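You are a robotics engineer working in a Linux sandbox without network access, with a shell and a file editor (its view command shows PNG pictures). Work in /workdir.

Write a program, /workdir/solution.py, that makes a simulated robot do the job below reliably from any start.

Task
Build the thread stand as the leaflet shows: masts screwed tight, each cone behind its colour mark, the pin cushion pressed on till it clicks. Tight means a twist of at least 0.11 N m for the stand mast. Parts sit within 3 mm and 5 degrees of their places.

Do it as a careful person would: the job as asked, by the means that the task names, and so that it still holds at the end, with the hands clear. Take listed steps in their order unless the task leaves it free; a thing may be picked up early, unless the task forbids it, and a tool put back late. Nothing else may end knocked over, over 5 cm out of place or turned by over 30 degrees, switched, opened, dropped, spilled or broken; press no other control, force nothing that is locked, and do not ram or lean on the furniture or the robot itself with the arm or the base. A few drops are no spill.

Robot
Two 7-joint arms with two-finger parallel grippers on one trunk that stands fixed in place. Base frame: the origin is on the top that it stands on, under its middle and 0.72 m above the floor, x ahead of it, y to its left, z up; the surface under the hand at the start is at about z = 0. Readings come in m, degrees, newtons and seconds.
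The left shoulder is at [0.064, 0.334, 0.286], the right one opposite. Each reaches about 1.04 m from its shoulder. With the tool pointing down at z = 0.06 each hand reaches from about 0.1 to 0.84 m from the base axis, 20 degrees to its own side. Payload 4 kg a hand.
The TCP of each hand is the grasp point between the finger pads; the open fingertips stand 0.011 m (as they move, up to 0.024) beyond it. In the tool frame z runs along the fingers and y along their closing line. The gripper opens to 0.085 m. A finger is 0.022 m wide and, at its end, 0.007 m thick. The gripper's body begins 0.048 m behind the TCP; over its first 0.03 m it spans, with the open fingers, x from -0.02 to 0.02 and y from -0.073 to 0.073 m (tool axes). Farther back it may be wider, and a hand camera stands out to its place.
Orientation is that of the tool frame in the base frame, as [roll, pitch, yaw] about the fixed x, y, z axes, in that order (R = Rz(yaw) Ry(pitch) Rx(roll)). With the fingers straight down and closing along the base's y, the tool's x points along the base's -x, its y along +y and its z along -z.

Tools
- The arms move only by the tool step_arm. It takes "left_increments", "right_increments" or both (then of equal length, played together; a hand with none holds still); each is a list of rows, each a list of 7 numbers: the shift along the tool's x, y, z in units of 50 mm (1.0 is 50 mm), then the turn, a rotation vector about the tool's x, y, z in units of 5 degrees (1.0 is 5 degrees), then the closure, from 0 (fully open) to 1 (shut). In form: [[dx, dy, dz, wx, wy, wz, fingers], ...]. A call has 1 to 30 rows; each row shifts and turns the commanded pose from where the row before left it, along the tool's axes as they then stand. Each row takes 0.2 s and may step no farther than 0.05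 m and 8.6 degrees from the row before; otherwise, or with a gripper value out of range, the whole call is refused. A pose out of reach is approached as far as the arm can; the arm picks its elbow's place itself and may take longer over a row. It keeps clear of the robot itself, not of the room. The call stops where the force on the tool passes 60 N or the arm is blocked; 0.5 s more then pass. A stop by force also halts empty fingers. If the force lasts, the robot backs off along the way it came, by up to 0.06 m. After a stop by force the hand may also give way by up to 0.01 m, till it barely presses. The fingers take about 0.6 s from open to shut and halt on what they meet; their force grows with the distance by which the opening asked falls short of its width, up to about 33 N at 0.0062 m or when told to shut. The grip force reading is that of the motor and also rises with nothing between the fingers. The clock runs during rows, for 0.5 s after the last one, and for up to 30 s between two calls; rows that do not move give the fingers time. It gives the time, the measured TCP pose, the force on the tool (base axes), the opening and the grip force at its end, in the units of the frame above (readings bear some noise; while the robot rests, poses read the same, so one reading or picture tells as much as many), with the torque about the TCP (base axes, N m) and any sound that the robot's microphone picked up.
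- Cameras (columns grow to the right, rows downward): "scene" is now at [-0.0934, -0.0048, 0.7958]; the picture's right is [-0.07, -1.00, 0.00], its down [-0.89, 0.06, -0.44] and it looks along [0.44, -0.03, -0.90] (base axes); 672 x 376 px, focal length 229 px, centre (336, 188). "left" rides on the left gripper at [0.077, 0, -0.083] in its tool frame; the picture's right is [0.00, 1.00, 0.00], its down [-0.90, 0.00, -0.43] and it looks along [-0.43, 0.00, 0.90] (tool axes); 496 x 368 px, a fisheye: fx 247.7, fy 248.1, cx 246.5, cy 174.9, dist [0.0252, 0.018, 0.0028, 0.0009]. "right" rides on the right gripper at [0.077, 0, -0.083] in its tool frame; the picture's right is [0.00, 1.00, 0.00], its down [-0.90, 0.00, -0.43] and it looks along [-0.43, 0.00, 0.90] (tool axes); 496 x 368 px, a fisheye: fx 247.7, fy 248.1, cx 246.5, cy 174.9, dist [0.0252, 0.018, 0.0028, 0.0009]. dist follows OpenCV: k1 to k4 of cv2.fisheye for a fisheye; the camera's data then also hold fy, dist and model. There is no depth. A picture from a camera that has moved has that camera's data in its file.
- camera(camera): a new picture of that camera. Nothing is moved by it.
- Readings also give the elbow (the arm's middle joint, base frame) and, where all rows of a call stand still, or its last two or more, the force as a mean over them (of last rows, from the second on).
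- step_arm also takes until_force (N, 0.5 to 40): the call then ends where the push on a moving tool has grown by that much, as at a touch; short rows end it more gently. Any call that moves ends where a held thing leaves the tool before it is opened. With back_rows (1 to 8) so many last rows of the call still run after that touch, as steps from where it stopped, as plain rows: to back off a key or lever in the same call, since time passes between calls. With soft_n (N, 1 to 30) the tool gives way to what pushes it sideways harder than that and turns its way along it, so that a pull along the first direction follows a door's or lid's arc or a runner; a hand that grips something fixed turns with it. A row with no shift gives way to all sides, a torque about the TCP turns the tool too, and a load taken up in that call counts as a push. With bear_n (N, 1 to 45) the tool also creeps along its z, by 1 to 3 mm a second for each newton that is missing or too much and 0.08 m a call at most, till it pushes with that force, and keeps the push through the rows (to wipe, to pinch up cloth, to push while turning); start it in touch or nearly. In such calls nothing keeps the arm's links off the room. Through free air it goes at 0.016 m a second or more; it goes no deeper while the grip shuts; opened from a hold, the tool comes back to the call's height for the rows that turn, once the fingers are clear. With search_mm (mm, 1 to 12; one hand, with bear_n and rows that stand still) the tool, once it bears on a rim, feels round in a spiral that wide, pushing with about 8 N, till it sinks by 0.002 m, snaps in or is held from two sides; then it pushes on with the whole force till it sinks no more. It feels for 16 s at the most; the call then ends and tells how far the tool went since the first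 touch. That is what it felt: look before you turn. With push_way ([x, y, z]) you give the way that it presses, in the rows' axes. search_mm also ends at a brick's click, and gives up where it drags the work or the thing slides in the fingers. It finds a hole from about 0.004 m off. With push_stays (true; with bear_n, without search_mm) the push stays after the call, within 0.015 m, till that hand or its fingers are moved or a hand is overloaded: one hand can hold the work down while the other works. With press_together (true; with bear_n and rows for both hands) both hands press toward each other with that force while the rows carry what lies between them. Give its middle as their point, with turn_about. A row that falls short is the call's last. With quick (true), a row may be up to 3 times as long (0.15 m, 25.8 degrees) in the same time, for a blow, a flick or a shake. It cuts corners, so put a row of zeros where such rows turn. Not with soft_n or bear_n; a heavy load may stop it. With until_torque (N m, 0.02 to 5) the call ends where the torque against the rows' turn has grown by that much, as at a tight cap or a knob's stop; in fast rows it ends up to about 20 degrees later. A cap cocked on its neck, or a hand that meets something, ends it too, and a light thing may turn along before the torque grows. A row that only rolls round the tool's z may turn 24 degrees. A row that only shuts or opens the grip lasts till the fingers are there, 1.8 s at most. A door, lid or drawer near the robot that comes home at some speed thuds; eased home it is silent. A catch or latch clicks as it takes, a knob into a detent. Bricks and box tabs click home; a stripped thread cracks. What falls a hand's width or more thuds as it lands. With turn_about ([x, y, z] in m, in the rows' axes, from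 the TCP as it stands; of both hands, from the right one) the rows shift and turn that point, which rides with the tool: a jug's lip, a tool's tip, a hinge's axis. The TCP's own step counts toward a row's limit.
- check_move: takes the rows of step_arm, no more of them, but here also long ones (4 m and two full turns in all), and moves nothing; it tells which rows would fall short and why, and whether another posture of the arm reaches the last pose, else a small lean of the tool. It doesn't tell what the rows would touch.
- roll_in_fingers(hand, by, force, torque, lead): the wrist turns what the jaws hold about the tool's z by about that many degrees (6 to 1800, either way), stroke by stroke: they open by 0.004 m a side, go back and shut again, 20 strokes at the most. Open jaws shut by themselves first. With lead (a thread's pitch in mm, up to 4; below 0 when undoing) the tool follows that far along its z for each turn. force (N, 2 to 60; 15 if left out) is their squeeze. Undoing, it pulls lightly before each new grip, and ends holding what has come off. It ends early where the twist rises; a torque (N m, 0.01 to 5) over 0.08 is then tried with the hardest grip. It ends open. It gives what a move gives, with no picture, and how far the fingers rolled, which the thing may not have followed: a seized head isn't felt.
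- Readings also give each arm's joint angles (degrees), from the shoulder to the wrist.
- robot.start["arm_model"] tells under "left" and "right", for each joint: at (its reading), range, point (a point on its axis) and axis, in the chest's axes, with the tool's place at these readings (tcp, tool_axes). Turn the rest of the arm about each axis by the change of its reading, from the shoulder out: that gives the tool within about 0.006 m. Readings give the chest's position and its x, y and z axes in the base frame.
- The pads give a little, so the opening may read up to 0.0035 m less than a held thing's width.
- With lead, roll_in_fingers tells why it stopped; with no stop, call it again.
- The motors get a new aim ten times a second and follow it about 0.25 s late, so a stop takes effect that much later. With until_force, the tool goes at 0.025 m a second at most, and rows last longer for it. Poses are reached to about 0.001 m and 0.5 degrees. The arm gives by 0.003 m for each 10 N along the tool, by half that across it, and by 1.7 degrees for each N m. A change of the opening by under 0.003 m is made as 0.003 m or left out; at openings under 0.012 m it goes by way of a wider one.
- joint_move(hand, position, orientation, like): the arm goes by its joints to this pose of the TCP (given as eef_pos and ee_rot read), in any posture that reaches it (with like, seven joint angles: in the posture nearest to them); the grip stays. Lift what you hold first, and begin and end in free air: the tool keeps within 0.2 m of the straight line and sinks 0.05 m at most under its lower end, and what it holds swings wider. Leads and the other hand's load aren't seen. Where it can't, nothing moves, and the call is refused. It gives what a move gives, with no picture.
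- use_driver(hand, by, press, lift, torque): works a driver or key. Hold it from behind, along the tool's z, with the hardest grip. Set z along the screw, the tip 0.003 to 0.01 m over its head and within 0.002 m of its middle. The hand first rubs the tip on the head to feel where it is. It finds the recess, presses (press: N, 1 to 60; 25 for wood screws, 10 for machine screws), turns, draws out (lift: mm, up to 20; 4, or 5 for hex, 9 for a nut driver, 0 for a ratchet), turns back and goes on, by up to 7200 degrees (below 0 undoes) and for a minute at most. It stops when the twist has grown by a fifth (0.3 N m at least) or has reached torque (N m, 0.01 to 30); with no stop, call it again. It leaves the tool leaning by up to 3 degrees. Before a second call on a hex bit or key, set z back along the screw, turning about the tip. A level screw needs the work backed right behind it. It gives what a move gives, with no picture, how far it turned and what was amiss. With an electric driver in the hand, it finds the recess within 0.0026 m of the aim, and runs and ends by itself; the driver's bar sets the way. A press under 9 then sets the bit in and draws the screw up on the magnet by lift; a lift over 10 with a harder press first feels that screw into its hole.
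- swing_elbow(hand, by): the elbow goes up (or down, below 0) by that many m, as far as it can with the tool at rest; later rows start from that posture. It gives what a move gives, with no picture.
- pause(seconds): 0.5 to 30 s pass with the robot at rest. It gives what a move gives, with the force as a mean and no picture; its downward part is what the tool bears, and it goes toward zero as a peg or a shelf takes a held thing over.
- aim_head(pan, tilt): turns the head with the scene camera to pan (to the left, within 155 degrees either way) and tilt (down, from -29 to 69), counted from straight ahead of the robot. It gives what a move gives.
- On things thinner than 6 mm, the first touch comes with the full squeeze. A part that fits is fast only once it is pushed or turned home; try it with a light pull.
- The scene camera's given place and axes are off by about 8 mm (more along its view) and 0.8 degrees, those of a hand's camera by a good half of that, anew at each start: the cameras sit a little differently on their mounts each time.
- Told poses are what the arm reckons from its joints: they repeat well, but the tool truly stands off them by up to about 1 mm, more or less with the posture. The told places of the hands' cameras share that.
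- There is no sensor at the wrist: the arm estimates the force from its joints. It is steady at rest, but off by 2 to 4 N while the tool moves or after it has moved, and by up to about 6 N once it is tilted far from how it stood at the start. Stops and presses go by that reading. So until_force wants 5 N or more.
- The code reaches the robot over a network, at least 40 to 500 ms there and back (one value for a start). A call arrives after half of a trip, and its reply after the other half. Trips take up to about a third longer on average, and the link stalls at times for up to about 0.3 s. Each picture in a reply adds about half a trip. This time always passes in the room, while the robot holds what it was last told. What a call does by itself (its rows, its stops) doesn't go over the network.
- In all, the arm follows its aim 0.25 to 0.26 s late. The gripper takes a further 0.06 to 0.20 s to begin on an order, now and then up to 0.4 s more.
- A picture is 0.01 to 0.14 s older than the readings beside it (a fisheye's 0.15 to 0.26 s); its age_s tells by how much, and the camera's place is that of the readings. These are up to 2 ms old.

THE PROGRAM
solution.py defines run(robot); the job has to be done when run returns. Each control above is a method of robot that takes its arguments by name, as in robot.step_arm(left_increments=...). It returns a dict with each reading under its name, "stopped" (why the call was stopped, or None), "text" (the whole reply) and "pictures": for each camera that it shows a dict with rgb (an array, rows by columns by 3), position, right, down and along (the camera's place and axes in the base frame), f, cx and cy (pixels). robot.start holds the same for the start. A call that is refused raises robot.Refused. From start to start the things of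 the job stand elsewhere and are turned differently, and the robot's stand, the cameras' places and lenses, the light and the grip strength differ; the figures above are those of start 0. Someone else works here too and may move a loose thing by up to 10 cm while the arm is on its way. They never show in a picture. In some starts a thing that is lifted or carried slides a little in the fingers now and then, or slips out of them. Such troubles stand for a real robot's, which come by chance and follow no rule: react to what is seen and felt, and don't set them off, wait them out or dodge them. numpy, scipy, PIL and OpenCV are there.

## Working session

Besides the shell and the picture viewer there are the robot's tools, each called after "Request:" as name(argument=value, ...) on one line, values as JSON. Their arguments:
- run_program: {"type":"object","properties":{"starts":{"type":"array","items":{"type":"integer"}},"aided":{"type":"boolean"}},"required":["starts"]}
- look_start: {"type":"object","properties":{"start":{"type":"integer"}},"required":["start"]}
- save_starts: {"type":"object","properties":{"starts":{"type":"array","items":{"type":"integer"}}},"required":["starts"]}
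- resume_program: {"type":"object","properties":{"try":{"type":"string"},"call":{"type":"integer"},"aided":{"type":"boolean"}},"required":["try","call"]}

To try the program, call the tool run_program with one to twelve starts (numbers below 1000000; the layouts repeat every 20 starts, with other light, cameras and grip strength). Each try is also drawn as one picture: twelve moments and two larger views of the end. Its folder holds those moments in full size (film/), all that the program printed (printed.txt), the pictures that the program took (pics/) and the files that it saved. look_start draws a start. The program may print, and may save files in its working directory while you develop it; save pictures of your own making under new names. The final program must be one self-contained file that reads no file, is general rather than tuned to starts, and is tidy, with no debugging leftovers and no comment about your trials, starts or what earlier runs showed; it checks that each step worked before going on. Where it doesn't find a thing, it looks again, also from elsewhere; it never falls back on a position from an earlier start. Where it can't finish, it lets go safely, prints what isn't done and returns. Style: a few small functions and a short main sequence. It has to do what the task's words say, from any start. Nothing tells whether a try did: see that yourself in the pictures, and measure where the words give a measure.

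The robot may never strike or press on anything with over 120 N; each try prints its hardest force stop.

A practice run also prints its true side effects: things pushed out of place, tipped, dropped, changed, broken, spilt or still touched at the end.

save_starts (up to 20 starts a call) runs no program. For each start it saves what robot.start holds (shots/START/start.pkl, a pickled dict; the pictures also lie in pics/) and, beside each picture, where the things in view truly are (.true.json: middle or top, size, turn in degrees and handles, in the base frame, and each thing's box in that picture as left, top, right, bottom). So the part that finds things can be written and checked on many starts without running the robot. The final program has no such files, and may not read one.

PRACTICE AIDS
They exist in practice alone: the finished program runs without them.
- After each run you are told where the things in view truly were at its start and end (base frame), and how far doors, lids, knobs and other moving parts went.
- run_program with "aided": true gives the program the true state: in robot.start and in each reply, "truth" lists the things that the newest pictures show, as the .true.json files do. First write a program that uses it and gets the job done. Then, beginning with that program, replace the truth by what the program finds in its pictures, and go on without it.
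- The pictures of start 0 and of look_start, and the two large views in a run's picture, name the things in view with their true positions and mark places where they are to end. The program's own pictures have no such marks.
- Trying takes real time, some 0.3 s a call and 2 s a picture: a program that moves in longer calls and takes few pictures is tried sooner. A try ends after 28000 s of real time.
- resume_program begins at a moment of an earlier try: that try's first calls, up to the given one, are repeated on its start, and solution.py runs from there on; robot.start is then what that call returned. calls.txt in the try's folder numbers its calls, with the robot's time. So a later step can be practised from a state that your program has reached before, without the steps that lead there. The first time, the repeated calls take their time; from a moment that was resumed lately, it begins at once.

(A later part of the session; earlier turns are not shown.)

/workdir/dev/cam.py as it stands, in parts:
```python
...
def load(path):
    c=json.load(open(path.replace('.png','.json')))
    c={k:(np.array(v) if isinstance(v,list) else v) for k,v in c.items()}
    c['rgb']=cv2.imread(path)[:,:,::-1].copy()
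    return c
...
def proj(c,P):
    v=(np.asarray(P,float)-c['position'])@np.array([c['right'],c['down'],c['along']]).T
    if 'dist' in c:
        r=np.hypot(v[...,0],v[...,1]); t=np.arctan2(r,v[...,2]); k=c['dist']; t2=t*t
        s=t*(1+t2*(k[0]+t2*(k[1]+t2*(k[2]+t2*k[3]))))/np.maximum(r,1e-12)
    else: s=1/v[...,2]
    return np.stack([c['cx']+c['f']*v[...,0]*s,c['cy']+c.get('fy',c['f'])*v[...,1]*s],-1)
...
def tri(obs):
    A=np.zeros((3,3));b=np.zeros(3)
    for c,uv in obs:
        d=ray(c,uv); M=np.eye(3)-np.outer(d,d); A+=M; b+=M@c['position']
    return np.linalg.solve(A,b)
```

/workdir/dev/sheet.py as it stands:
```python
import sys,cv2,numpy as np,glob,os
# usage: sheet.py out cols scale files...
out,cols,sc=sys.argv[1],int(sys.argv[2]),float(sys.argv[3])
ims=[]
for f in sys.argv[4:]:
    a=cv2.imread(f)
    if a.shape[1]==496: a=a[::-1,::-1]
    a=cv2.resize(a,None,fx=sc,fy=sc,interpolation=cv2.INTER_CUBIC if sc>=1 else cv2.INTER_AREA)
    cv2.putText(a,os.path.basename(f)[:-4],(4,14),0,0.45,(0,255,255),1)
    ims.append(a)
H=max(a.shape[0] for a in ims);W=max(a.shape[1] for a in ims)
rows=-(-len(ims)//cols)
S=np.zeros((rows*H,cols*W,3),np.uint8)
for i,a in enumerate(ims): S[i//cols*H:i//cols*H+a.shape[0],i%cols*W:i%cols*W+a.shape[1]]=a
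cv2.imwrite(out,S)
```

```bash
cd /workdir; cut -c1-330 runs/004_start11/printed.txt | grep -v '^cam' | head -70; ls runs/004_start11/pics/*.png | xargs -n1 basename | tr '\n' ' '; P=runs/004_start11/pics; python3 dev/sheet.py pics/a.png 4 1 $(ls $P/*.png | tail -n +4)
```

```text
move right [ 0.36 -0.45  0.3 ] -> [0.3596, -0.4503, 0.3003] [179.8, 0.2, -179.9] [-0.3, 1.1, 0.4] None [] 2.11
move left [0.33 0.   0.2 ] -> [0.3302, 0.0004, 0.1998] [180.0, 0.2, 179.8] [-0.4, 0.4, 0.0] None [] 1.74
[0, 0, 0, 0, 0, 0, 0] [0.3301, 0.0004, 0.1998] [180.0, 0.2, 179.8] [-0.6, 0.5, 0.1] [23.5, 27.5, -39.3, 98.7, 19.7, 60.8, 110.8] 0.0852 0.0 7.0
[0, 0, 0, 0, 0, 0, 0] [0.3301, 0.0004, 0.1998] [180.0, 0.2, 179.8] [-0.7, 0.3, 0.2] [23.5, 27.5, -39.3, 98.7, 19.7, 60.8, 110.8] 0.0852 0.1 7.8
[0, 0, 0, 0, 0, 0, 0] [0.3301, 0.0004, 0.1998] [180.0, 0.2, 179.8] [-0.7, 0.5, 0.4] [23.5, 27.5, -39.3, 98.7, 19.7, 60.8, 110.8] 0.0852 0.0 8.6
pause [0.3301, 0.0004, 0.1998] [180.0, 0.2, 179.8] [-0.5, 0.5, 0.2] [23.5, 27.5, -39.3, 98.7, 19.7, 60.8, 110.8] 0.0852 0.1 11.1
[0.01, 0, 0, 0, 0, 0, 0] [0.3291, -0.0006, 0.2] [180.0, 0.2, 179.8] [-1.6, 1.3, -0.5] [23.7, 27.5, -39.3, 98.7, 19.8, 60.8, 110.7] 0.0852 0.0 11.9
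[0.01, 0, 0, 0, 0, 0, 0] [0.3286, -0.0001, 0.1999] [180.0, 0.2, 179.8] [-0.6, 1.7, 1.2] [23.6, 27.4, -39.3, 98.8, 19.7, 60.7, 110.6] 0.0852 0.1 12.7
[0.01, 0, 0, 0, 0, 0, 0] [0.3287, -0.0001, 0.2] [180.0, 0.2, 179.8] [-0.7, 1.8, 1.2] [23.6, 27.4, -39.3, 98.8, 19.7, 60.7, 110.6] 0.0852 0.0 13.4
[0.01, 0, 0, 0, 0, 0, 0] [0.3276, 0.0001, 0.1999] [180.0, 0.2, 179.8] [0.5, 0.9, 1.3] [23.6, 27.4, -39.3, 99.0, 19.7, 60.6, 110.6] 0.0852 0.0 14.2
[0.01, 0, 0, 0, 0, 0, 0] [0.3277, 0.0002, 0.1999] [180.0, 0.2, 179.8] [0.5, 0.7, 1.2] [23.6, 27.3, -39.3, 99.0, 19.7, 60.7, 110.6] 0.0852 0.0 15.0
[0, 0.01, 0, 0, 0, 0, 0] [0.3277, 0.0002, 0.1999] [180.0, 0.2, 179.8] [0.5, 0.7, 1.2] [23.6, 27.4, -39.3, 99.0, 19.7, 60.7, 110.6] 0.0852 0.1 15.8
[0, 0.01, 0, 0, 0, 0, 0] [0.3277, 0.0002, 0.1999] [180.0, 0.2, 179.8] [0.6, 1.0, 1.1] [23.6, 27.4, -39.3, 99.0, 19.7, 60.7, 110.6] 0.0852 0.0 16.6
[0, 0.01, 0, 0, 0, 0, 0] [0.3269, 0.0014, 0.1999] [180.0, 0.2, 179.8] [-0.1, 1.0, 1.2] [23.5, 27.2, -39.4, 99.2, 19.6, 60.5, 110.6] 0.0852 0.0 17.3
[0, 0.01, 0, 0, 0, 0, 0] [0.3268, 0.0013, 0.1999] [180.0, 0.2, 179.8] [-0.2, 0.9, 1.3] [23.5, 27.2, -39.4, 99.2, 19.6, 60.5, 110.6] 0.0852 0.0 18.1
[0, 0.01, 0, 0, 0, 0, 0] [0.3269, 0.0024, 0.1999] [180.0, 0.2, 179.8] [-0.1, 1.2, 0.9] [23.3, 27.1, -39.4, 99.4, 19.6, 60.5, 110.7] 0.0852 0.0 18.9
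[0, -0.01, 0, 0, 0, 0, 0] [0.3269, 0.0023, 0.2] [180.0, 0.2, 179.8] [0.3, 1.2, 0.9] [23.4, 27.1, -39.4, 99.4, 19.6, 60.5, 110.7] 0.0852 0.0 19.6
[0, -0.01, 0, 0, 0, 0, 0] [0.3269, 0.0012, 0.1997] [180.0, 0.2, 179.8] [0.3, 1.1, 0.9] [23.5, 27.2, -39.4, 99.2, 19.6, 60.5, 110.6] 0.0852 0.0 20.4
[0, -0.01, 0, 0, 0, 0, 0] [0.3269, 0.0013, 0.1997] [180.0, 0.2, 179.8] [0.3, 1.1, 0.8] [23.5, 27.2, -39.4, 99.2, 19.6, 60.5, 110.6] 0.0852 0.0 21.2
[0, -0.01, 0, 0, 0, 0, 0] [0.3277, 0.0002, 0.1999] [180.0, 0.2, 179.8] [-0.6, -0.3, 0.4] [23.6, 27.4, -39.4, 99.0, 19.7, 60.6, 110.5] 0.0852 0.1 21.9
[0, -0.01, 0, 0, 0, 0, 0] [0.3278, 0.0003, 0.1999] [180.0, 0.2, 179.8] [-0.3, -0.3, 0.5] [23.6, 27.4, -39.4, 99.0, 19.7, 60.6, 110.5] 0.0852 0.0 22.7
[0, 0, 0, 0, 0, 0, 0] [0.3278, 0.0003, 0.1999] [180.0, 0.2, 179.8] [-0.4, -0.4, 0.4] [23.6, 27.4, -39.4, 99.0, 19.7, 60.6, 110.5] 0.0852 0.2 23.5
[0, 0, 0, 0, 0, 0, 0] [0.3278, 0.0003, 0.1999] [180.0, 0.2, 179.8] [-0.7, -0.2, 0.5] [23.6, 27.4, -39.4, 99.0, 19.7, 60.6, 110.5] 0.0852 0.1 24.3
[0, 0, 0, 0, 0, 0, 0.2] [0.3278, 0.0003, 0.1998] [180.0, 0.2, 179.8] [-0.5, -0.2, 0.5] [23.6, 27.4, -39.4, 99.0, 19.7, 60.6, 110.5] 0.0684 0.1 25.2
[0, 0, 0, 0, 0, 0, 0.4] [0.3278, 0.0003, 0.1998] [180.0, 0.2, 179.8] [-0.3, -0.3, 0.4] [23.6, 27.4, -39.4, 99.0, 19.7, 60.6, 110.5] 0.0513 0.1 26.4
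[0, 0, 0, 0, 0, 0, 0.6] [0.3277, 0.0003, 0.1997] [180.0, 0.2, 179.8] [-0.6, -0.3, 0.3] [23.6, 27.4, -39.4, 99.0, 19.7, 60.6, 110.5] 0.0345 0.0 27.6
[0, 0, 0, 0, 0, 0, 0.8] [0.3277, 0.0003, 0.1997] [180.0, 0.2, 179.8] [-0.6, -0.3, 0.4] [23.6, 27.4, -39.4, 99.0, 19.7, 60.6, 110.5] 0.0171 0.0 28.6
[0, 0, 0, 0, 0, 0, 0.9] [0.3277, 0.0003, 0.1997] [180.0, 0.2, 179.8] [-0.6, -0.2, 0.5] [23.6, 27.4, -39.4, 99.0, 19.7, 60.6, 110.5] 0.0087 0.0 29.5
[0, 0, 0, 0, 0, 0, 1.0] [0.3277, 0.0003, 0.1996] [180.0, 0.2, 179.8] [-0.5, -0.1, 0.5] [23.6, 27.4, -39.4, 99.0, 19.7, 60.6, 110.5] 0.0 26.8 30.5
[0, 0, 0, 0, 0, 0, 0] [0.3277, 0.0001, 0.2003] [180.0, 0.2, 179.8] [0.8, 0.9, 1.0] [23.6, 27.4, -39.4, 98.9, 19.7, 60.7, 110.5] 0.0852 0.2 32.0
left hand would fall short: row 3, 4, 5, 6, 7 (row 3: joint 6, 7 at its end (1 is at the shoulder); short by 0.001 m and 20.0 degrees; another posture of the arm reaches the last pose)
{'stopped': None, 'text': 'every row is in reach', 'every row is in reach': '', 'pictures': {}}
left hand would fall short: row 1, 2 (row 1: the arm would meet the robot's body; short by 0.027 m and 0.0 degrees; no clear posture reaches the last pose from here; it does with the tool turned by [-21.0, 21.0, 0.0] degrees about the base axes)
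move left [ 0.3673 -0.017   0.1977] -> [0.3671, -0.0168, 0.1969] [-179.8, -10.2, -180.0] [-0.5, -0.3, 0.3] None [] 0.67
[0, 0, 0, 0, 0, 0, 0] [0.3669, -0.0168, 0.1971] [-179.9, -10.1, -180.0] [0.0, 1.3, 0.3] [20.3, 37.7, -40.1, 84.4, 15.6, 71.7, 119.1] 0.0852 0.2 34.0
move left [0.3487 0.0153 0.1977] -> [0.349, 0.0147, 0.1984] [179.9, -10.0, -119.7] [1.3, -0.2, -0.7] None [] 1.49
[0, 0, 0, 0, 0, 0, 0] [0.349, 0.0148, 0.1982] [179.8, -10.0, -119.9] [1.2, -0.2, -0.8] [19.7, 24.4, -28.5, 101.5, 2.0, 54.2, 73.0] 0.0852 0.2 37.0
move left [0.3113 0.0153 0.1977] -> [0.3107, 0.016, 0.197] [-180.0, -10.2, -60.0] [0.1, -0.2, 2.3] None [] 1.41
[0, 0, 0, 0, 0, 0, 0] [0.3107, 0.016, 0.197] [179.9, -10.2, -60.1] [0.9, -0.2, 2.0] [38.6, 14.4, -13.6, 113.8, 2.7, 42.1, 6.7] 0.0852 0.0 40.2
move left [ 0.2927 -0.017   0.1977] -> [0.2924, -0.0172, 0.1976] [-179.8, -10.0, 0.2] [0.3, 1.5, -0.3] None [] 1.57
[0, 0, 0, 0, 0, 0, 0] [0.2924, -0.0172, 0.1979] [-179.9, -10.0, 0.1] [-0.2, 1.5, -0.2] [63.5, 18.7, 1.1, 106.6, 11.1, 50.7, -69.3] 0.0852 0.0 43.4
move left [ 0.3113 -0.0493  0.1977] -> [0.3117, -0.0501, 0.1989] [179.9, -10.4, 60.3] [-0.1, 0.1, 0.2] None [] 1.57
[0, 0, 0, 0, 0, 0, 0] [0.3117, -0.0499, 0.1985] [180.0, -10.4, 60.1] [-0.7, -0.9, 0.6] [72.9, 29.7, 16.3, 89.4, 1.3, 66.8, -118.8] 0.0852 0.1 46.4
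move left [0.3113 0.0153 0.1977] -> [0.3114, 0.0155, 0.1972] [179.8, -10.2, -60.0] [0.3, 0.0, 0.2] None [] 2.33
[0, 0, 0, 0, 0, 0, 0] [0.3112, 0.0155, 0.1969] [179.8, -10.1, -59.8] [0.2, -0.2, 0.1] [38.2, 14.6, -14.0, 113.6, 2.7, 42.2, 6.5] 0.0852 0.1 51.1
move left [ 0.3673 -0.017   0.1977] -> [0.3677, -0.0169, 0.1972] [-179.8, -10.3, 179.5] [-2.0, 1.2, 1.6] None [] 2.28
[0, 0, 0, 0, 0, 0, 0] [0.3677, -0.0168, 0.1973] [-179.8, -10.2, 179.6] [-1.9, 1.5, 1.5] [19.6, 38.2, -41.3, 84.1, 16.4, 72.1, 118.8] 0.0852 0.0 55.7
move left [ 0.3487 -0.0493  0.1977] -> [0.3481, -0.0493, 0.1981] [179.9, -10.2, 120.0] [-0.2, 0.9, 0.5] None [] 1.36
[0, 0, 0, 0, 0, 0, 0] [0.3482, -0.0492, 0.1982] [179.8, -10.2, 120.2] [-0.1, 0.8, 0.7] [26.9, 45.5, -52.2, 77.3, 32.4, 83.8, 160.4] 0.0852 0.1 58.8
move left [ 0.36 -0.09  0.11] -> [0.3604, -0.0909, 0.1098] [179.8, -15.2, -179.7] [0.1, 0.8, 0.1] None [] 1.34
[0, 0, 0, 0, 0, 0, 0] [0.3604, -0.0908, 0.1098] [179.9, -15.1, -179.9] [0.4, 0.9, 0.1] [28.3, 52.5, -39.1, 75.5, 18.7, 69.3, 114.9] 0.0852 0.1 61.8
move left [ 0.36 -0.09  0.11] -> [0.3596, -0.0903, 0.1101] [-179.9, -15.1, -130.0] [-0.4, 2.4, 0.3] None [] 1.19
[0, 0, 0, 0, 0, 0, 0] [0.3597, -0.0904, 0.11] [-179.9, -15.1, -130.1] [-0.4, 2.4, 0.4] [27.5, 42.8, -29.7, 91.2, 6.5, 47.5, 76.1] 0.0852 0.1 64.6
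move left [0.36 0.06 0.11] -> [0.36, 0.0606, 0.1102] [-179.8, -14.8, 179.8] [-0.5, 2.0, 0.5] None [] 1.4
[0, 0, 0, 0, 0, 0, 0] [0.36, 0.0605, 0.1098] [-179.9, -15.1, 179.9] [-1.1, 2.7, 0.4] [9.0, 42.9, -42.0, 98.4, 19.1, 59.8, 123.5] 0.0852 0.2 67.5
move left [0.36 0.06 0.11] -> [0.3603, 0.0592, 0.1095] [-179.8, -14.6, -129.9] [1.3, 1.8, 0.6] None [] 1.2
[0, 0, 0, 0, 0, 0, 0] [0.3601, 0.0592, 0.1097] [-179.7, -14.6, -130.1] [1.4, 1.6, 0.6] [7.8, 34.3, -33.1, 110.1, 5.1, 41.0, 89.9] 0.0852 0.0 70.3
move left [0.33 0.   0.15] -> [0.33, 0.0003, 0.1508] [-179.9, -0.4, -179.9] [-1.6, 2.3, 1.4] None [] 1.29
move left [ 0.36   -0.1423  0.1259] -> [0.36, -0.1423, 0.1254] [179.7, 39.8, 89.8] [1.0, 1.2, -0.2] None [] 2.14
[0, 0, 0, 0, 0, 0, 0] [0.3601, -0.1422, 0.1253] [179.8, 39.8, 89.9] [1.2, 1.0, -0.8] [6.1, 51.0, -57.5, 112.0, 71.5, 12.2, 162.4] 0.0852 0.0 76.5
move left [ 0.25   -0.1923  0.0859] -> [0.2508, -0.1924, 0.0864] [-180.0, 39.8, 90.1] [0.6, 0.6, 0.5] None [] 0.97
[0, 0, 0, 0, 0, 0, 0] [0.2504, -0.1923, 0.0863] [-179.9, 40.3, 90.1] [0.6, 0.2, -0.7] [55.9, 38.6, -4.6, 120.4, 50.4, -22.0, 157.6] 0.0852 0.0 79.0
move left [ 0.3    -0.0604  0.3252] -> [0.2993, -0.0606, 0.3258] [179.8, 59.7, 89.8] [1.2, -0.6, -0.5] None [] 1.37
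move right [ 0.3  -0.22  0.22] -> [0.2993, -0.2198, 0.2202] [-179.9, 0.0, -179.9] [-1.5, -0.9, 0.3] None [] 1.31
[0, 0, 0, 0, 0, 0, 0] [0.2996, -0.2201, 0.2201] [-180.0, 0.0, 180.0] [-1.3, -0.9, 0.4] [-50.4, 14.4, -86.0, 122.2, 17.0, 57.9, 135.4] 0.0852 0.1 84.0
[0, 0, 0, 0, 0, 0, 0.85] [0.2996, -0.2195, 0.22] [-180.0, 0.0, 180.0] [-1.7, -1.0, -0.5] [-50.1, 14.4, -85.8, 122.2, 17.0, 57.9, 135.2] 0.0129 0.1 85.5
move right [ 0.3  -0.22  0.22] -> [0.3001, -0.2196, 0.2202] [-179.9, 0.2, -89.8] [-1.1, -0.4, 0.1] None [] 2.01
[0, 0, 0, 0, 0, 0, 0] [0.3003, -0.2197, 0.22] [180.0, -0.1, -90.0] [-0.8, -0.1, 0.5] [-30.9, 59.4, -117.3, 122.3, 50.0, 93.7, 169.7] 0.0852 0.2 89.4
[0, 0, 0, 0, 0, 0, 0.85] [0.3003, -0.2197, 0.22] [180.0, -0.1, -90.0] [-1.0, 0.0, 0.5] [-30.9, 59.4, -117.3, 122.3, 50.0, 93.7, 169.7] 0.0123 0.0 90.9
000_left.png 000_right.png 000_scene.png 042_left.png 045_left.png 049_left.png 052_left.png 056_left.png 060_left.png 063_left.png 067_left.png 070_left.png 074_left.png 077_left.png 081_left.png 086_left.png 089_left.png 094_left.png 096_left.png 097_right.png 101_left.png 103_left.png 104_right.png 
```

View /workdir/pics/a.png

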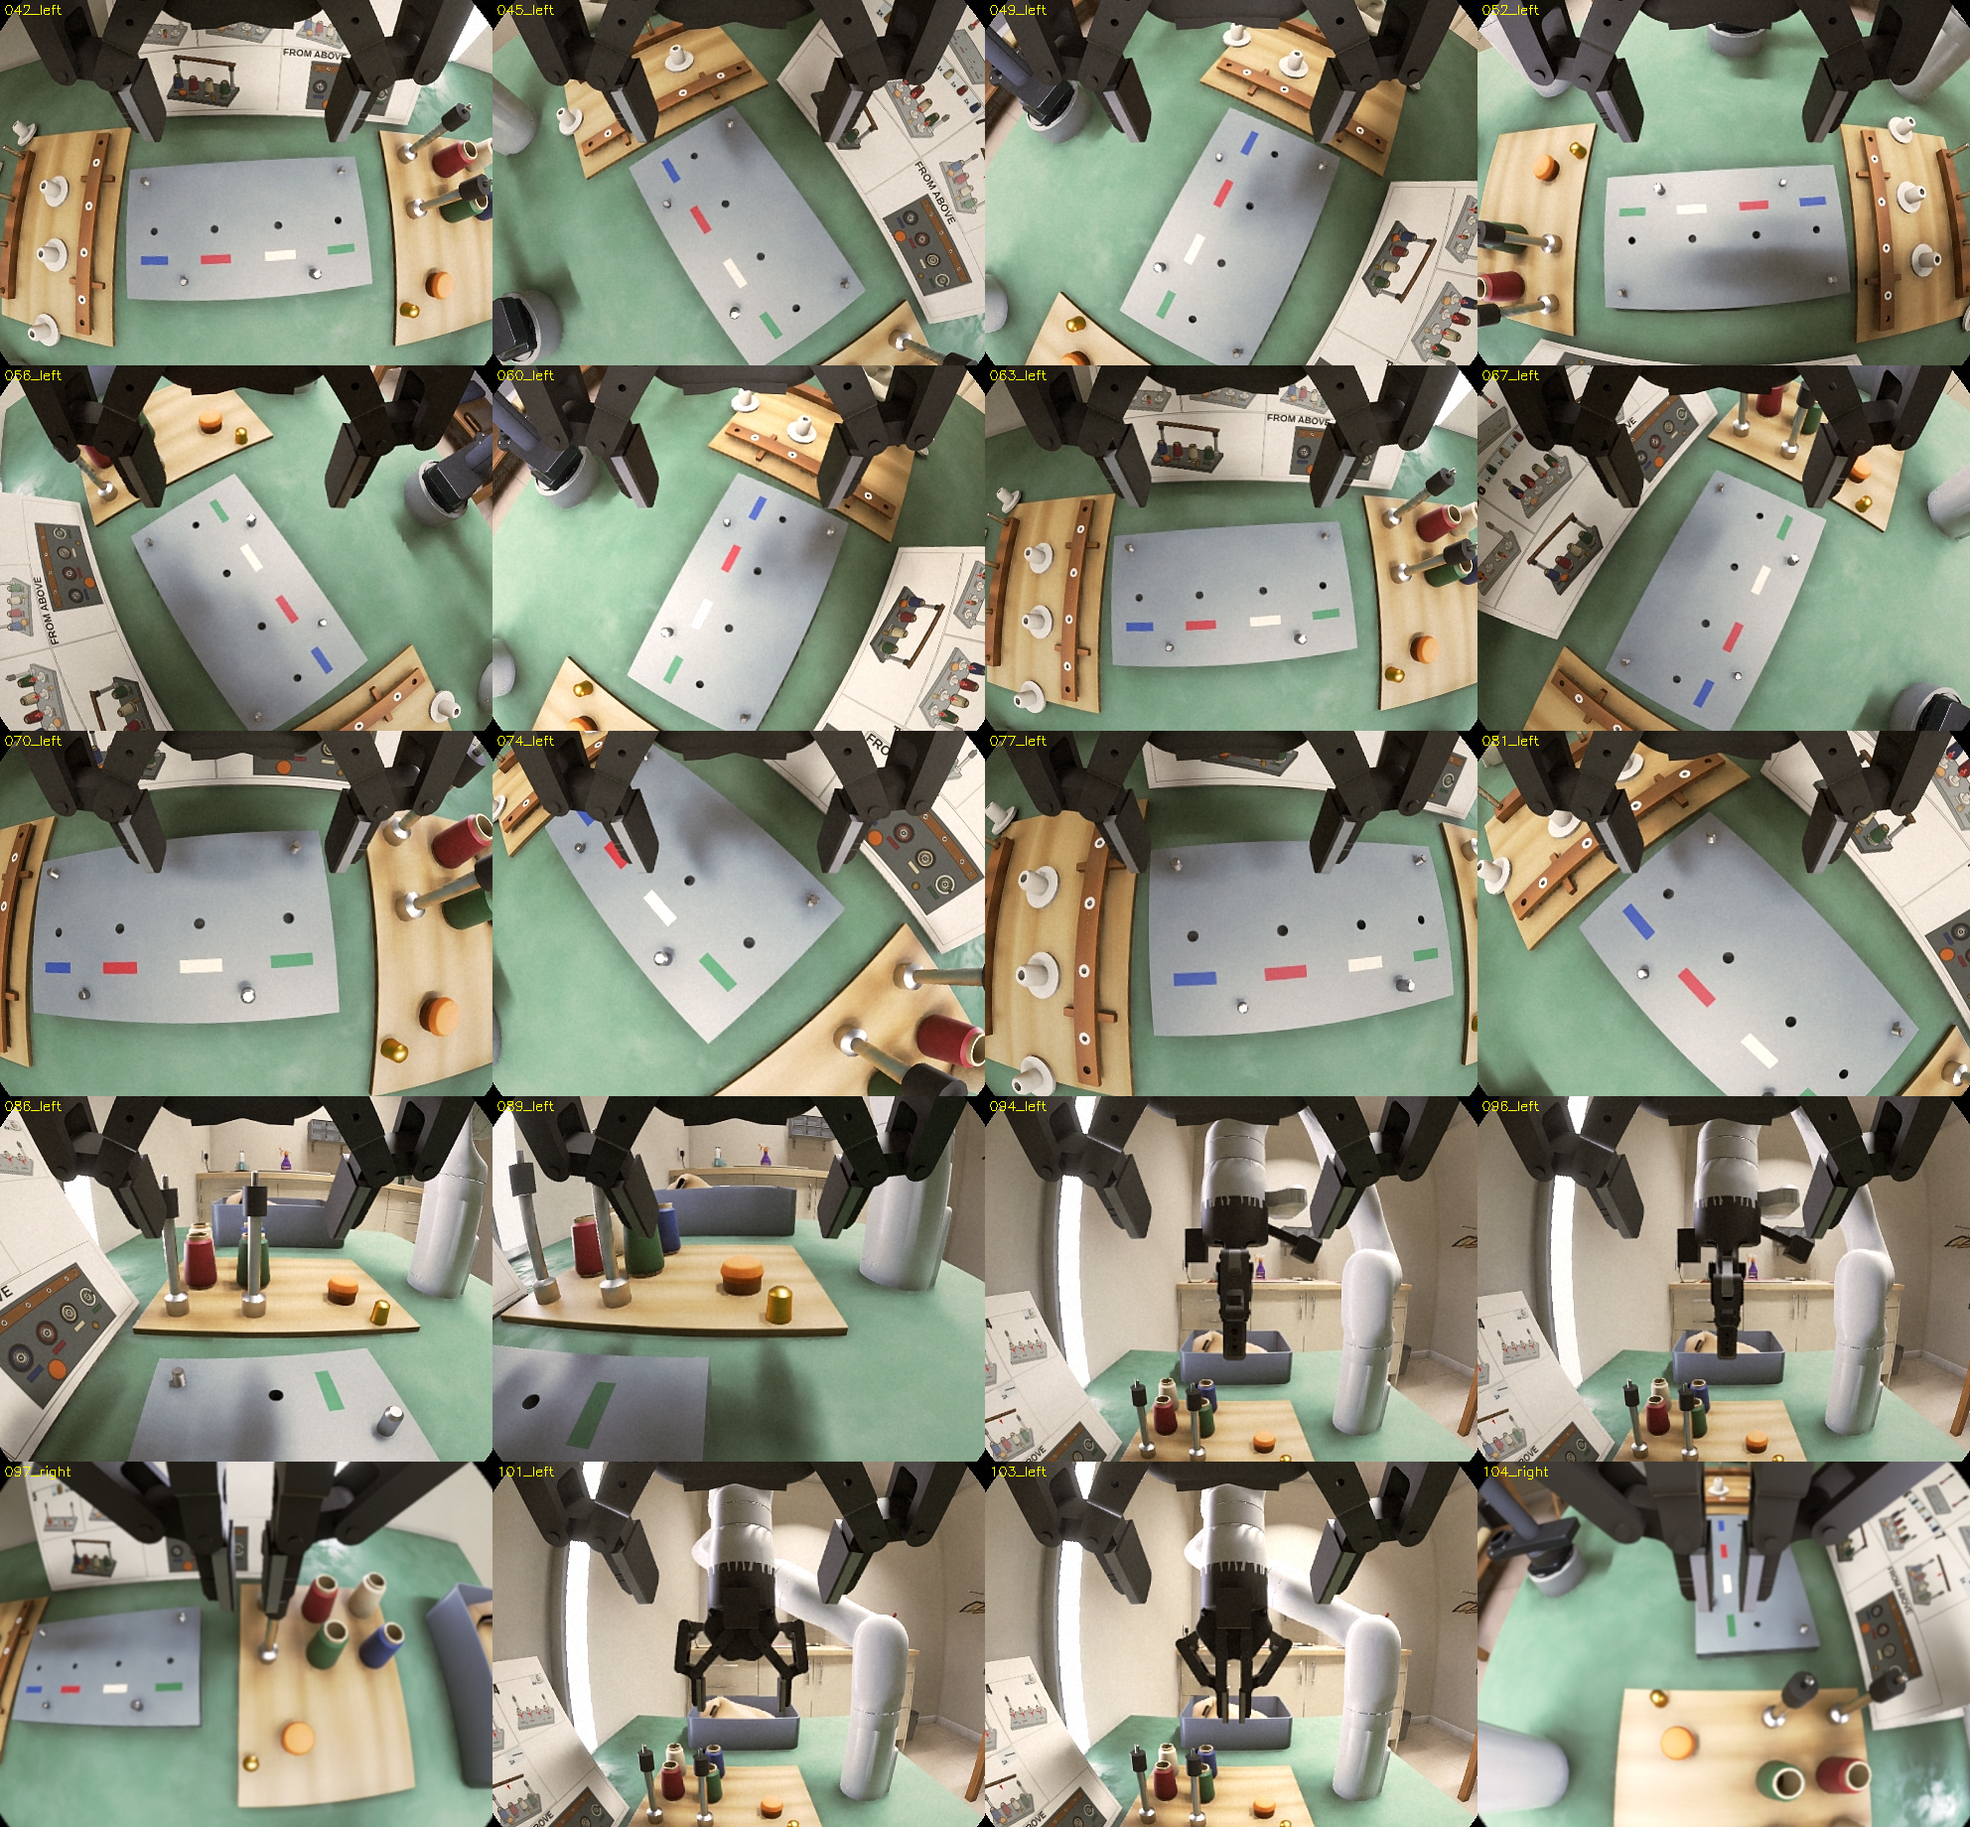

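```bash
cd /workdir/dev; cat >> cam.py <<'E'
from scipy.spatial.transform import Rotation as Rot
def rect(c,o,ex,ey,w,h,res):
    "picture resampled on a plane; o is the centre"
    u=(np.arange(w)-(w-1)/2)*res; v=(np.arange(h)-(h-1)/2)*res
    P=np.array(o)+u[None,:,None]*np.array(ex)+v[:,None,None]*np.array(ey)
    uv=proj(c,P).astype(np.float32)
    return cv2.remap(c['rgb'],uv[...,0],uv[...,1],cv2.INTER_CUBIC)
def adjust(c,x):
    c=dict(c); A=np.array([c['right'],c['down'],c['along']]).T
    U,_,V=np.linalg.svd(A);A=U@V
    c['position']=c['position']+A@x[:3]
    A=A@Rot.from_rotvec(x[3:6]).as_matrix()
    c['right'],c['down'],c['along']=A.T
    if len(x)>6:
        c['f']=c['f']*(1+x[6]);c['fy']=c['fy']*(1+x[6]);c['cx']=c['cx']+x[7];c['cy']=c['cy']+x[8]
    return c
E
cat > ba.py <<'E'
from cam import *
from scipy.optimize import least_squares
ids=[42,45,49,52,56,60,63,67,70,74,77,81]
C=[load(f'../runs/004_start11/pics/{i:03d}_left.png') for i in ids]
a=np.radians(-86); ex=np.array([np.cos(a),np.sin(a),0]); ey=np.array([-np.sin(a),np.cos(a),0]); o=np.array([0.335,-0.017,0.02])
im=rect(C[0],o,ex,-ey,640,400,0.0005)
pts=[(x,y) for y in (0,-0.03) for x in (-0.105,-0.035,0.035,0.105)]
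cv2.imwrite('../pics/a.png',np.vstack([np.hstack([rect(C[i*2+j],o,ex,-ey,640,400,0.0005) for j in range(2)]) for i in range(2)])[:,:,::-1])
E
python3 ba.py
```

```text
(no output)
```

View /workdir/pics/a.png

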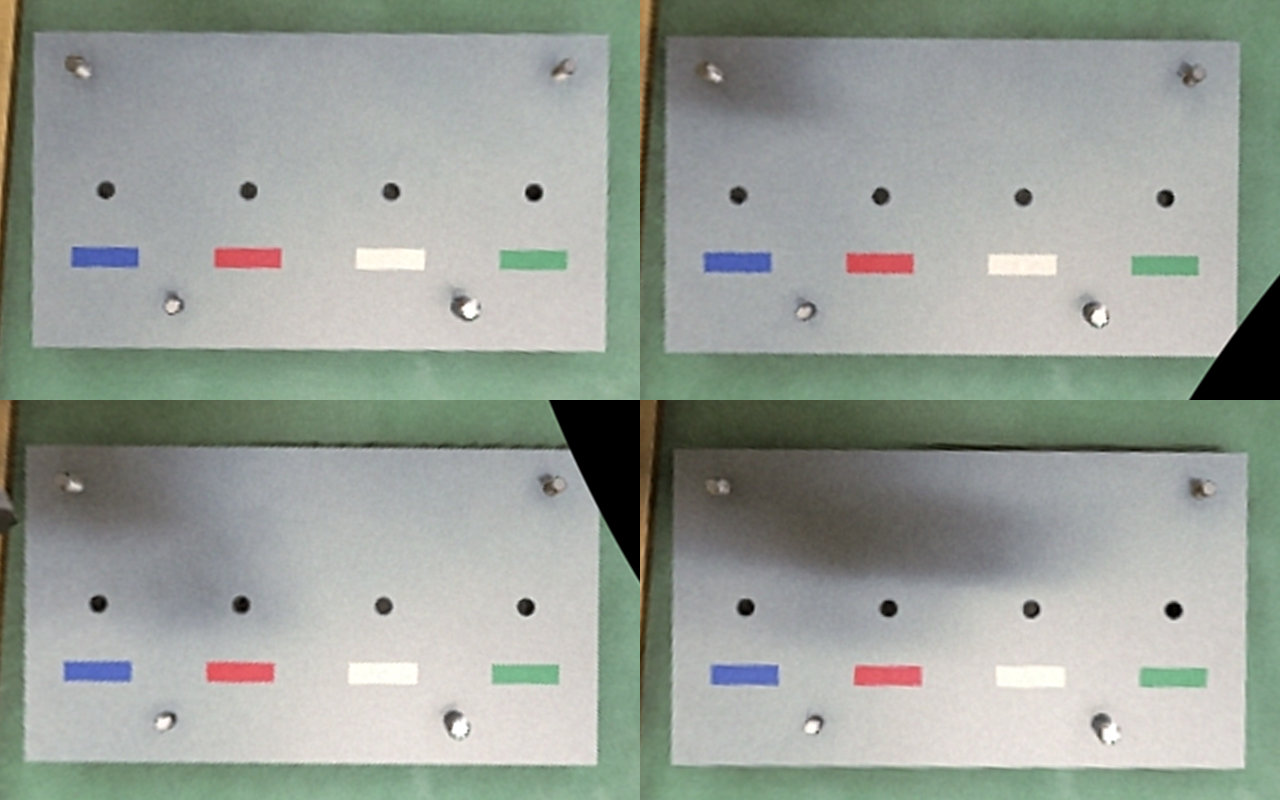

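```bash
cd /workdir/dev; cat > ba.py <<'E'
from cam import *
from scipy.optimize import least_squares
from scipy import ndimage as ndi
ids=[42,45,49,52,56,60,63,67,70,74,77,81]
C=[load(f'../runs/004_start11/pics/{i:03d}_left.png') for i in ids]
a=np.radians(-86); ex=np.array([np.cos(a),np.sin(a),0]); ey=np.array([-np.sin(a),np.cos(a),0]); o=np.array([0.335,-0.017,0.02])
pts=np.array([(x,y) for y in (0,-0.034) for x in (-0.108,-0.036,0.036,0.108)])
obs=[]
for ci,c in enumerate(C):
    for k,(x,y) in enumerate(pts):
        p=o+x*ex+y*ey; w,h=(120,120) if k<4 else (240,120)
        uv=proj(c,p)
        if not(15<uv[0]<480 and 15<uv[1]<(350 if abs(uv[0]-248)<50 else 215)): continue
        im=rect(c,p,ex,ey,w,h,0.00025).astype(float)
        bg=np.median(im.reshape(-1,3),0); d=np.linalg.norm(im-bg,axis=2)
        m=d>0.5*np.percentile(ndi.gaussian_filter(d,3),98); l,n=ndi.label(m); i=np.argmax(np.bincount(l.ravel())[1:])+1
        m=l==i; cy,cx=ndi.center_of_mass(m); ar=m.sum()*0.0625
        if (k<4 and not 45<ar<80) or (k>=4 and not 290<ar<390): print('skip',ci,k,ar); continue
        q=p+(cx-(w-1)/2)*0.00025*ex+(cy-(h-1)/2)*0.00025*ey
        obs.append((ci,k,proj(c,q),ar))
print([round(np.mean([o_[3] for o_ in obs if o_[1]==k]),1) for k in range(8)])
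for nint in (6,9):
  for free in (0,1):
    def unpack(x):
        cal=x[:nint]; bx,by,bz,ba,pitch,y0,y1=x[9:16]
        P=np.array([(i*pitch,y,0) for y in (0,y1) for i in (-1.5,-.5,.5,1.5)])@Rot.from_euler('z',ba).as_matrix().T+[bx,by,bz]
        return cal,P
    def res(x):
        cal,P=unpack(x); cs=[adjust(c,cal) for c in C]; D=x[16:].reshape(-1,6)
        if free:
            cs=[adjust(c,d) for c,d in zip(cs,D)]
        return np.concatenate([proj(cs[ci],P[k])-uv for ci,k,uv,_ in obs]+[(D/[.0005,.0005,.0005,.001,.001,.001]).ravel()*0.1,x[:9]*1e-3])
    x0=np.r_[np.zeros(9),0.335,-0.017,0.02,a,0.072,0,-0.034,np.zeros(72)]
    s=least_squares(res,x0,x_scale=np.r_[[1e-3]*7,1,1,[1e-3]*79])
    r=s.fun[:2*len(obs)]
    print(nint,free,'rms',r.std().round(3),'cal',np.round(s.x[:3]*1e3,2),np.degrees(s.x[3:6]).round(2),s.x[6:9].round(4),'base',s.x[9:12].round(4),np.degrees(s.x[12]).round(2),s.x[13:16].round(5))
    if free: print((s.x[16:].reshape(-1,6)*1e3).round(2))
    np.save(f'cal11_left_{nint}{free}.npy',s.x[:16])
E
python3 ba.py
```

```text
[np.float64(59.1), np.float64(59.3), np.float64(59.5), np.float64(58.0), np.float64(323.9), np.float64(317.3), np.float64(349.3), np.float64(320.1)]
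6 0 rms 0.272 cal [-2.8  -2.54 -4.42] [ 0.21  0.52 -0.35] [ 0.  0. -0.] base [ 0.3348 -0.0169  0.0211] -85.99 [ 0.07204 -4.62054 -0.0339 ]
6 1 rms 0.099 cal [-1.59 -2.29 -8.62] [ 0.03  0.26 -0.3 ] [-0. -0.  0.] base [ 0.3348 -0.0168  0.0253] -86.07 [ 0.07202 -7.70103 -0.0339 ]
[[ 0.28 -0.08 -0.04 -0.11  0.06  0.67]
 [-0.06  0.21 -0.34 -0.29 -0.2  -0.15]
 [-0.05 -0.01 -0.28 -0.16 -0.37 -0.37]
 [ 0.15  0.13 -0.01  0.12 -0.09  0.22]
 [ 0.25  0.35  0.2  -0.07  0.27  0.42]
 [ 0.15 -0.06 -0.    0.43  0.02 -0.49]
 [ 0.1  -0.05  0.18 -0.24  0.47  0.28]
 [-0.24 -0.53  0.35  0.81  0.19  0.06]
 [ 0.18 -0.41  0.1  -0.11  0.38  0.18]
 [-0.39  0.21  0.14 -0.23 -0.33 -0.21]
 [ 0.08 -0.07  0.07 -0.24  0.4   0.08]
 [-0.44  0.31 -0.36  0.1  -0.81 -0.68]]
9 0 rms 0.267 cal [-2.57 -2.59 -2.65] [ 0.13  0.98 -0.31] [-0.0024  2.1747  0.5678] base [ 0.3348 -0.0169  0.0199] -85.99 [  0.07205 -20.02267  -0.0339 ]
9 1 rms 0.098 cal [-1.57 -2.45 -7.62] [-0.02  0.3  -0.3 ] [-0.0018  0.2129  0.2153] base [ 0.3348 -0.0168  0.0245] -86.07 [ 0.07209  4.62054 -0.03393]
[[ 0.29 -0.08 -0.03 -0.1   0.06  0.68]
 [-0.06  0.2  -0.33 -0.28 -0.21 -0.13]
 [-0.04 -0.01 -0.26 -0.16 -0.37 -0.34]
 [ 0.14  0.13  0.01  0.12 -0.09  0.21]
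 [ 0.25  0.34  0.22 -0.05  0.27  0.4 ]
 [ 0.16 -0.06  0.02  0.44  0.02 -0.47]
 [ 0.1  -0.05  0.19 -0.24  0.47  0.28]
 [-0.23 -0.54  0.35  0.82  0.18  0.07]
 [ 0.18 -0.4   0.09 -0.13  0.    0.31]
 [-0.45  0.17  0.09 -0.2  -0.37 -0.2 ]
 [ 0.09 -0.06  0.04 -0.23  0.74 -0.12]
 [-0.43  0.35 -0.39  0.01 -0.71 -0.68]]
```

```bash
cd /workdir/dev; cat > prof.py <<'E'
from cam import *
cal=np.array([-1.8e-3,-2.4e-3,-3.6e-3,*np.radians([0.05,0.32,-0.3])])
def side(c,p,w=0.06,z0=0,z1=0.16,res=0.0002):
    d=np.array(p)-c['position'][:2]; d/=np.linalg.norm(d); ex=np.array([d[1],-d[0],0])
    W,H=int(round(w/res)),int(round((z1-z0)/res))
    im=rect(c,[p[0],p[1],(z0+z1)/2],ex,[0,0,-1],W,H,res).copy()
    for z in np.arange(np.ceil(z0*100)/100,z1,0.01):
        r=int((z1-z)/res); cv2.line(im,(0,r),(12,r),(255,0,255),1); cv2.putText(im,f'{z*1e3:.0f}',(14,r+4),0,0.35,(255,0,255),1)
    for x in np.arange(-0.02,0.021,0.01):
        cc=int(W/2+x/res); cv2.line(im,(cc,H-10),(cc,H),(255,0,255),1)
    return im
if __name__=='__main__':
    L=lambda r,i:adjust(load(f'../runs/{r}/pics/{i:03d}_left.png'),cal)
    a,b=L('004_start11',86),L('004_start11',89)
    c40,c43,c45=[L('003_start11',i) for i in (40,43,45)]
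    print(a['position'],b['position'])
    cush=tri([(b,(495-(746-496),367-(1272-1104))),(L('004_start11',70),(495-445,367-(1024-736)))]);print(cush)
    row=[side(a,(0.355,-0.245)),side(b,(0.435,-0.245)),side(a,(0.435,-0.245)),side(b,(0.423,-0.316)),
      np.vstack([side(b,cush[:2],z1=0.05),side(b,(0.224,-0.224),z1=0.05),side(c40,(0.377,0.261),z1=0.06)]),
      np.vstack([side(c40,(0.43,0.345),z1=0.08),side(c40,(0.22,0.345),z1=0.08)])]
    cv2.imwrite('../pics/a.png',np.hstack(row)[:,:,::-1])
    an=np.radians(-86); ex=np.array([np.cos(an),np.sin(an),0]); ey=np.array([-np.sin(an),np.cos(an),0]); o=np.array([0.3348,-0.0169,0.02])
    cs=[a,L('004_start11',70),L('004_start11',77),L('004_start11',74),L('004_start11',81)]
    ims=[]
    for c in cs:
        ims.append(np.vstack([side(c,(o+x*ex+y*ey)[:2],w=0.03,z0=0.01,z1=0.04,res=0.00012) for x,y in [(-.12,.06),(.12,.06),(-.072,-.058),(.072,-.058)]]))
    bar=rect(c43,[0.325,0.187,0.022],[0,-1,0],[-1,0,0],200,1000,0.0003)
    bar2=rect(L('004_start11',77),[0.325,0.187,0.022],[0,-1,0],[-1,0,0],200,1000,0.0003)
    rack=rect(c40,[0.325,0.345,0.022],[0,-1,0],[-1,0,0],200,1000,0.0003)
    cv2.imwrite('../pics/b.png',np.hstack(ims+[bar,bar2,rack])[:,:,::-1])
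E
python3 prof.py
```

```text
[ 0.35779478 -0.02583023  0.13951428] [ 0.24838979 -0.07573706  0.09968553]
[ 0.25100899 -0.26535196  0.03455821]
```

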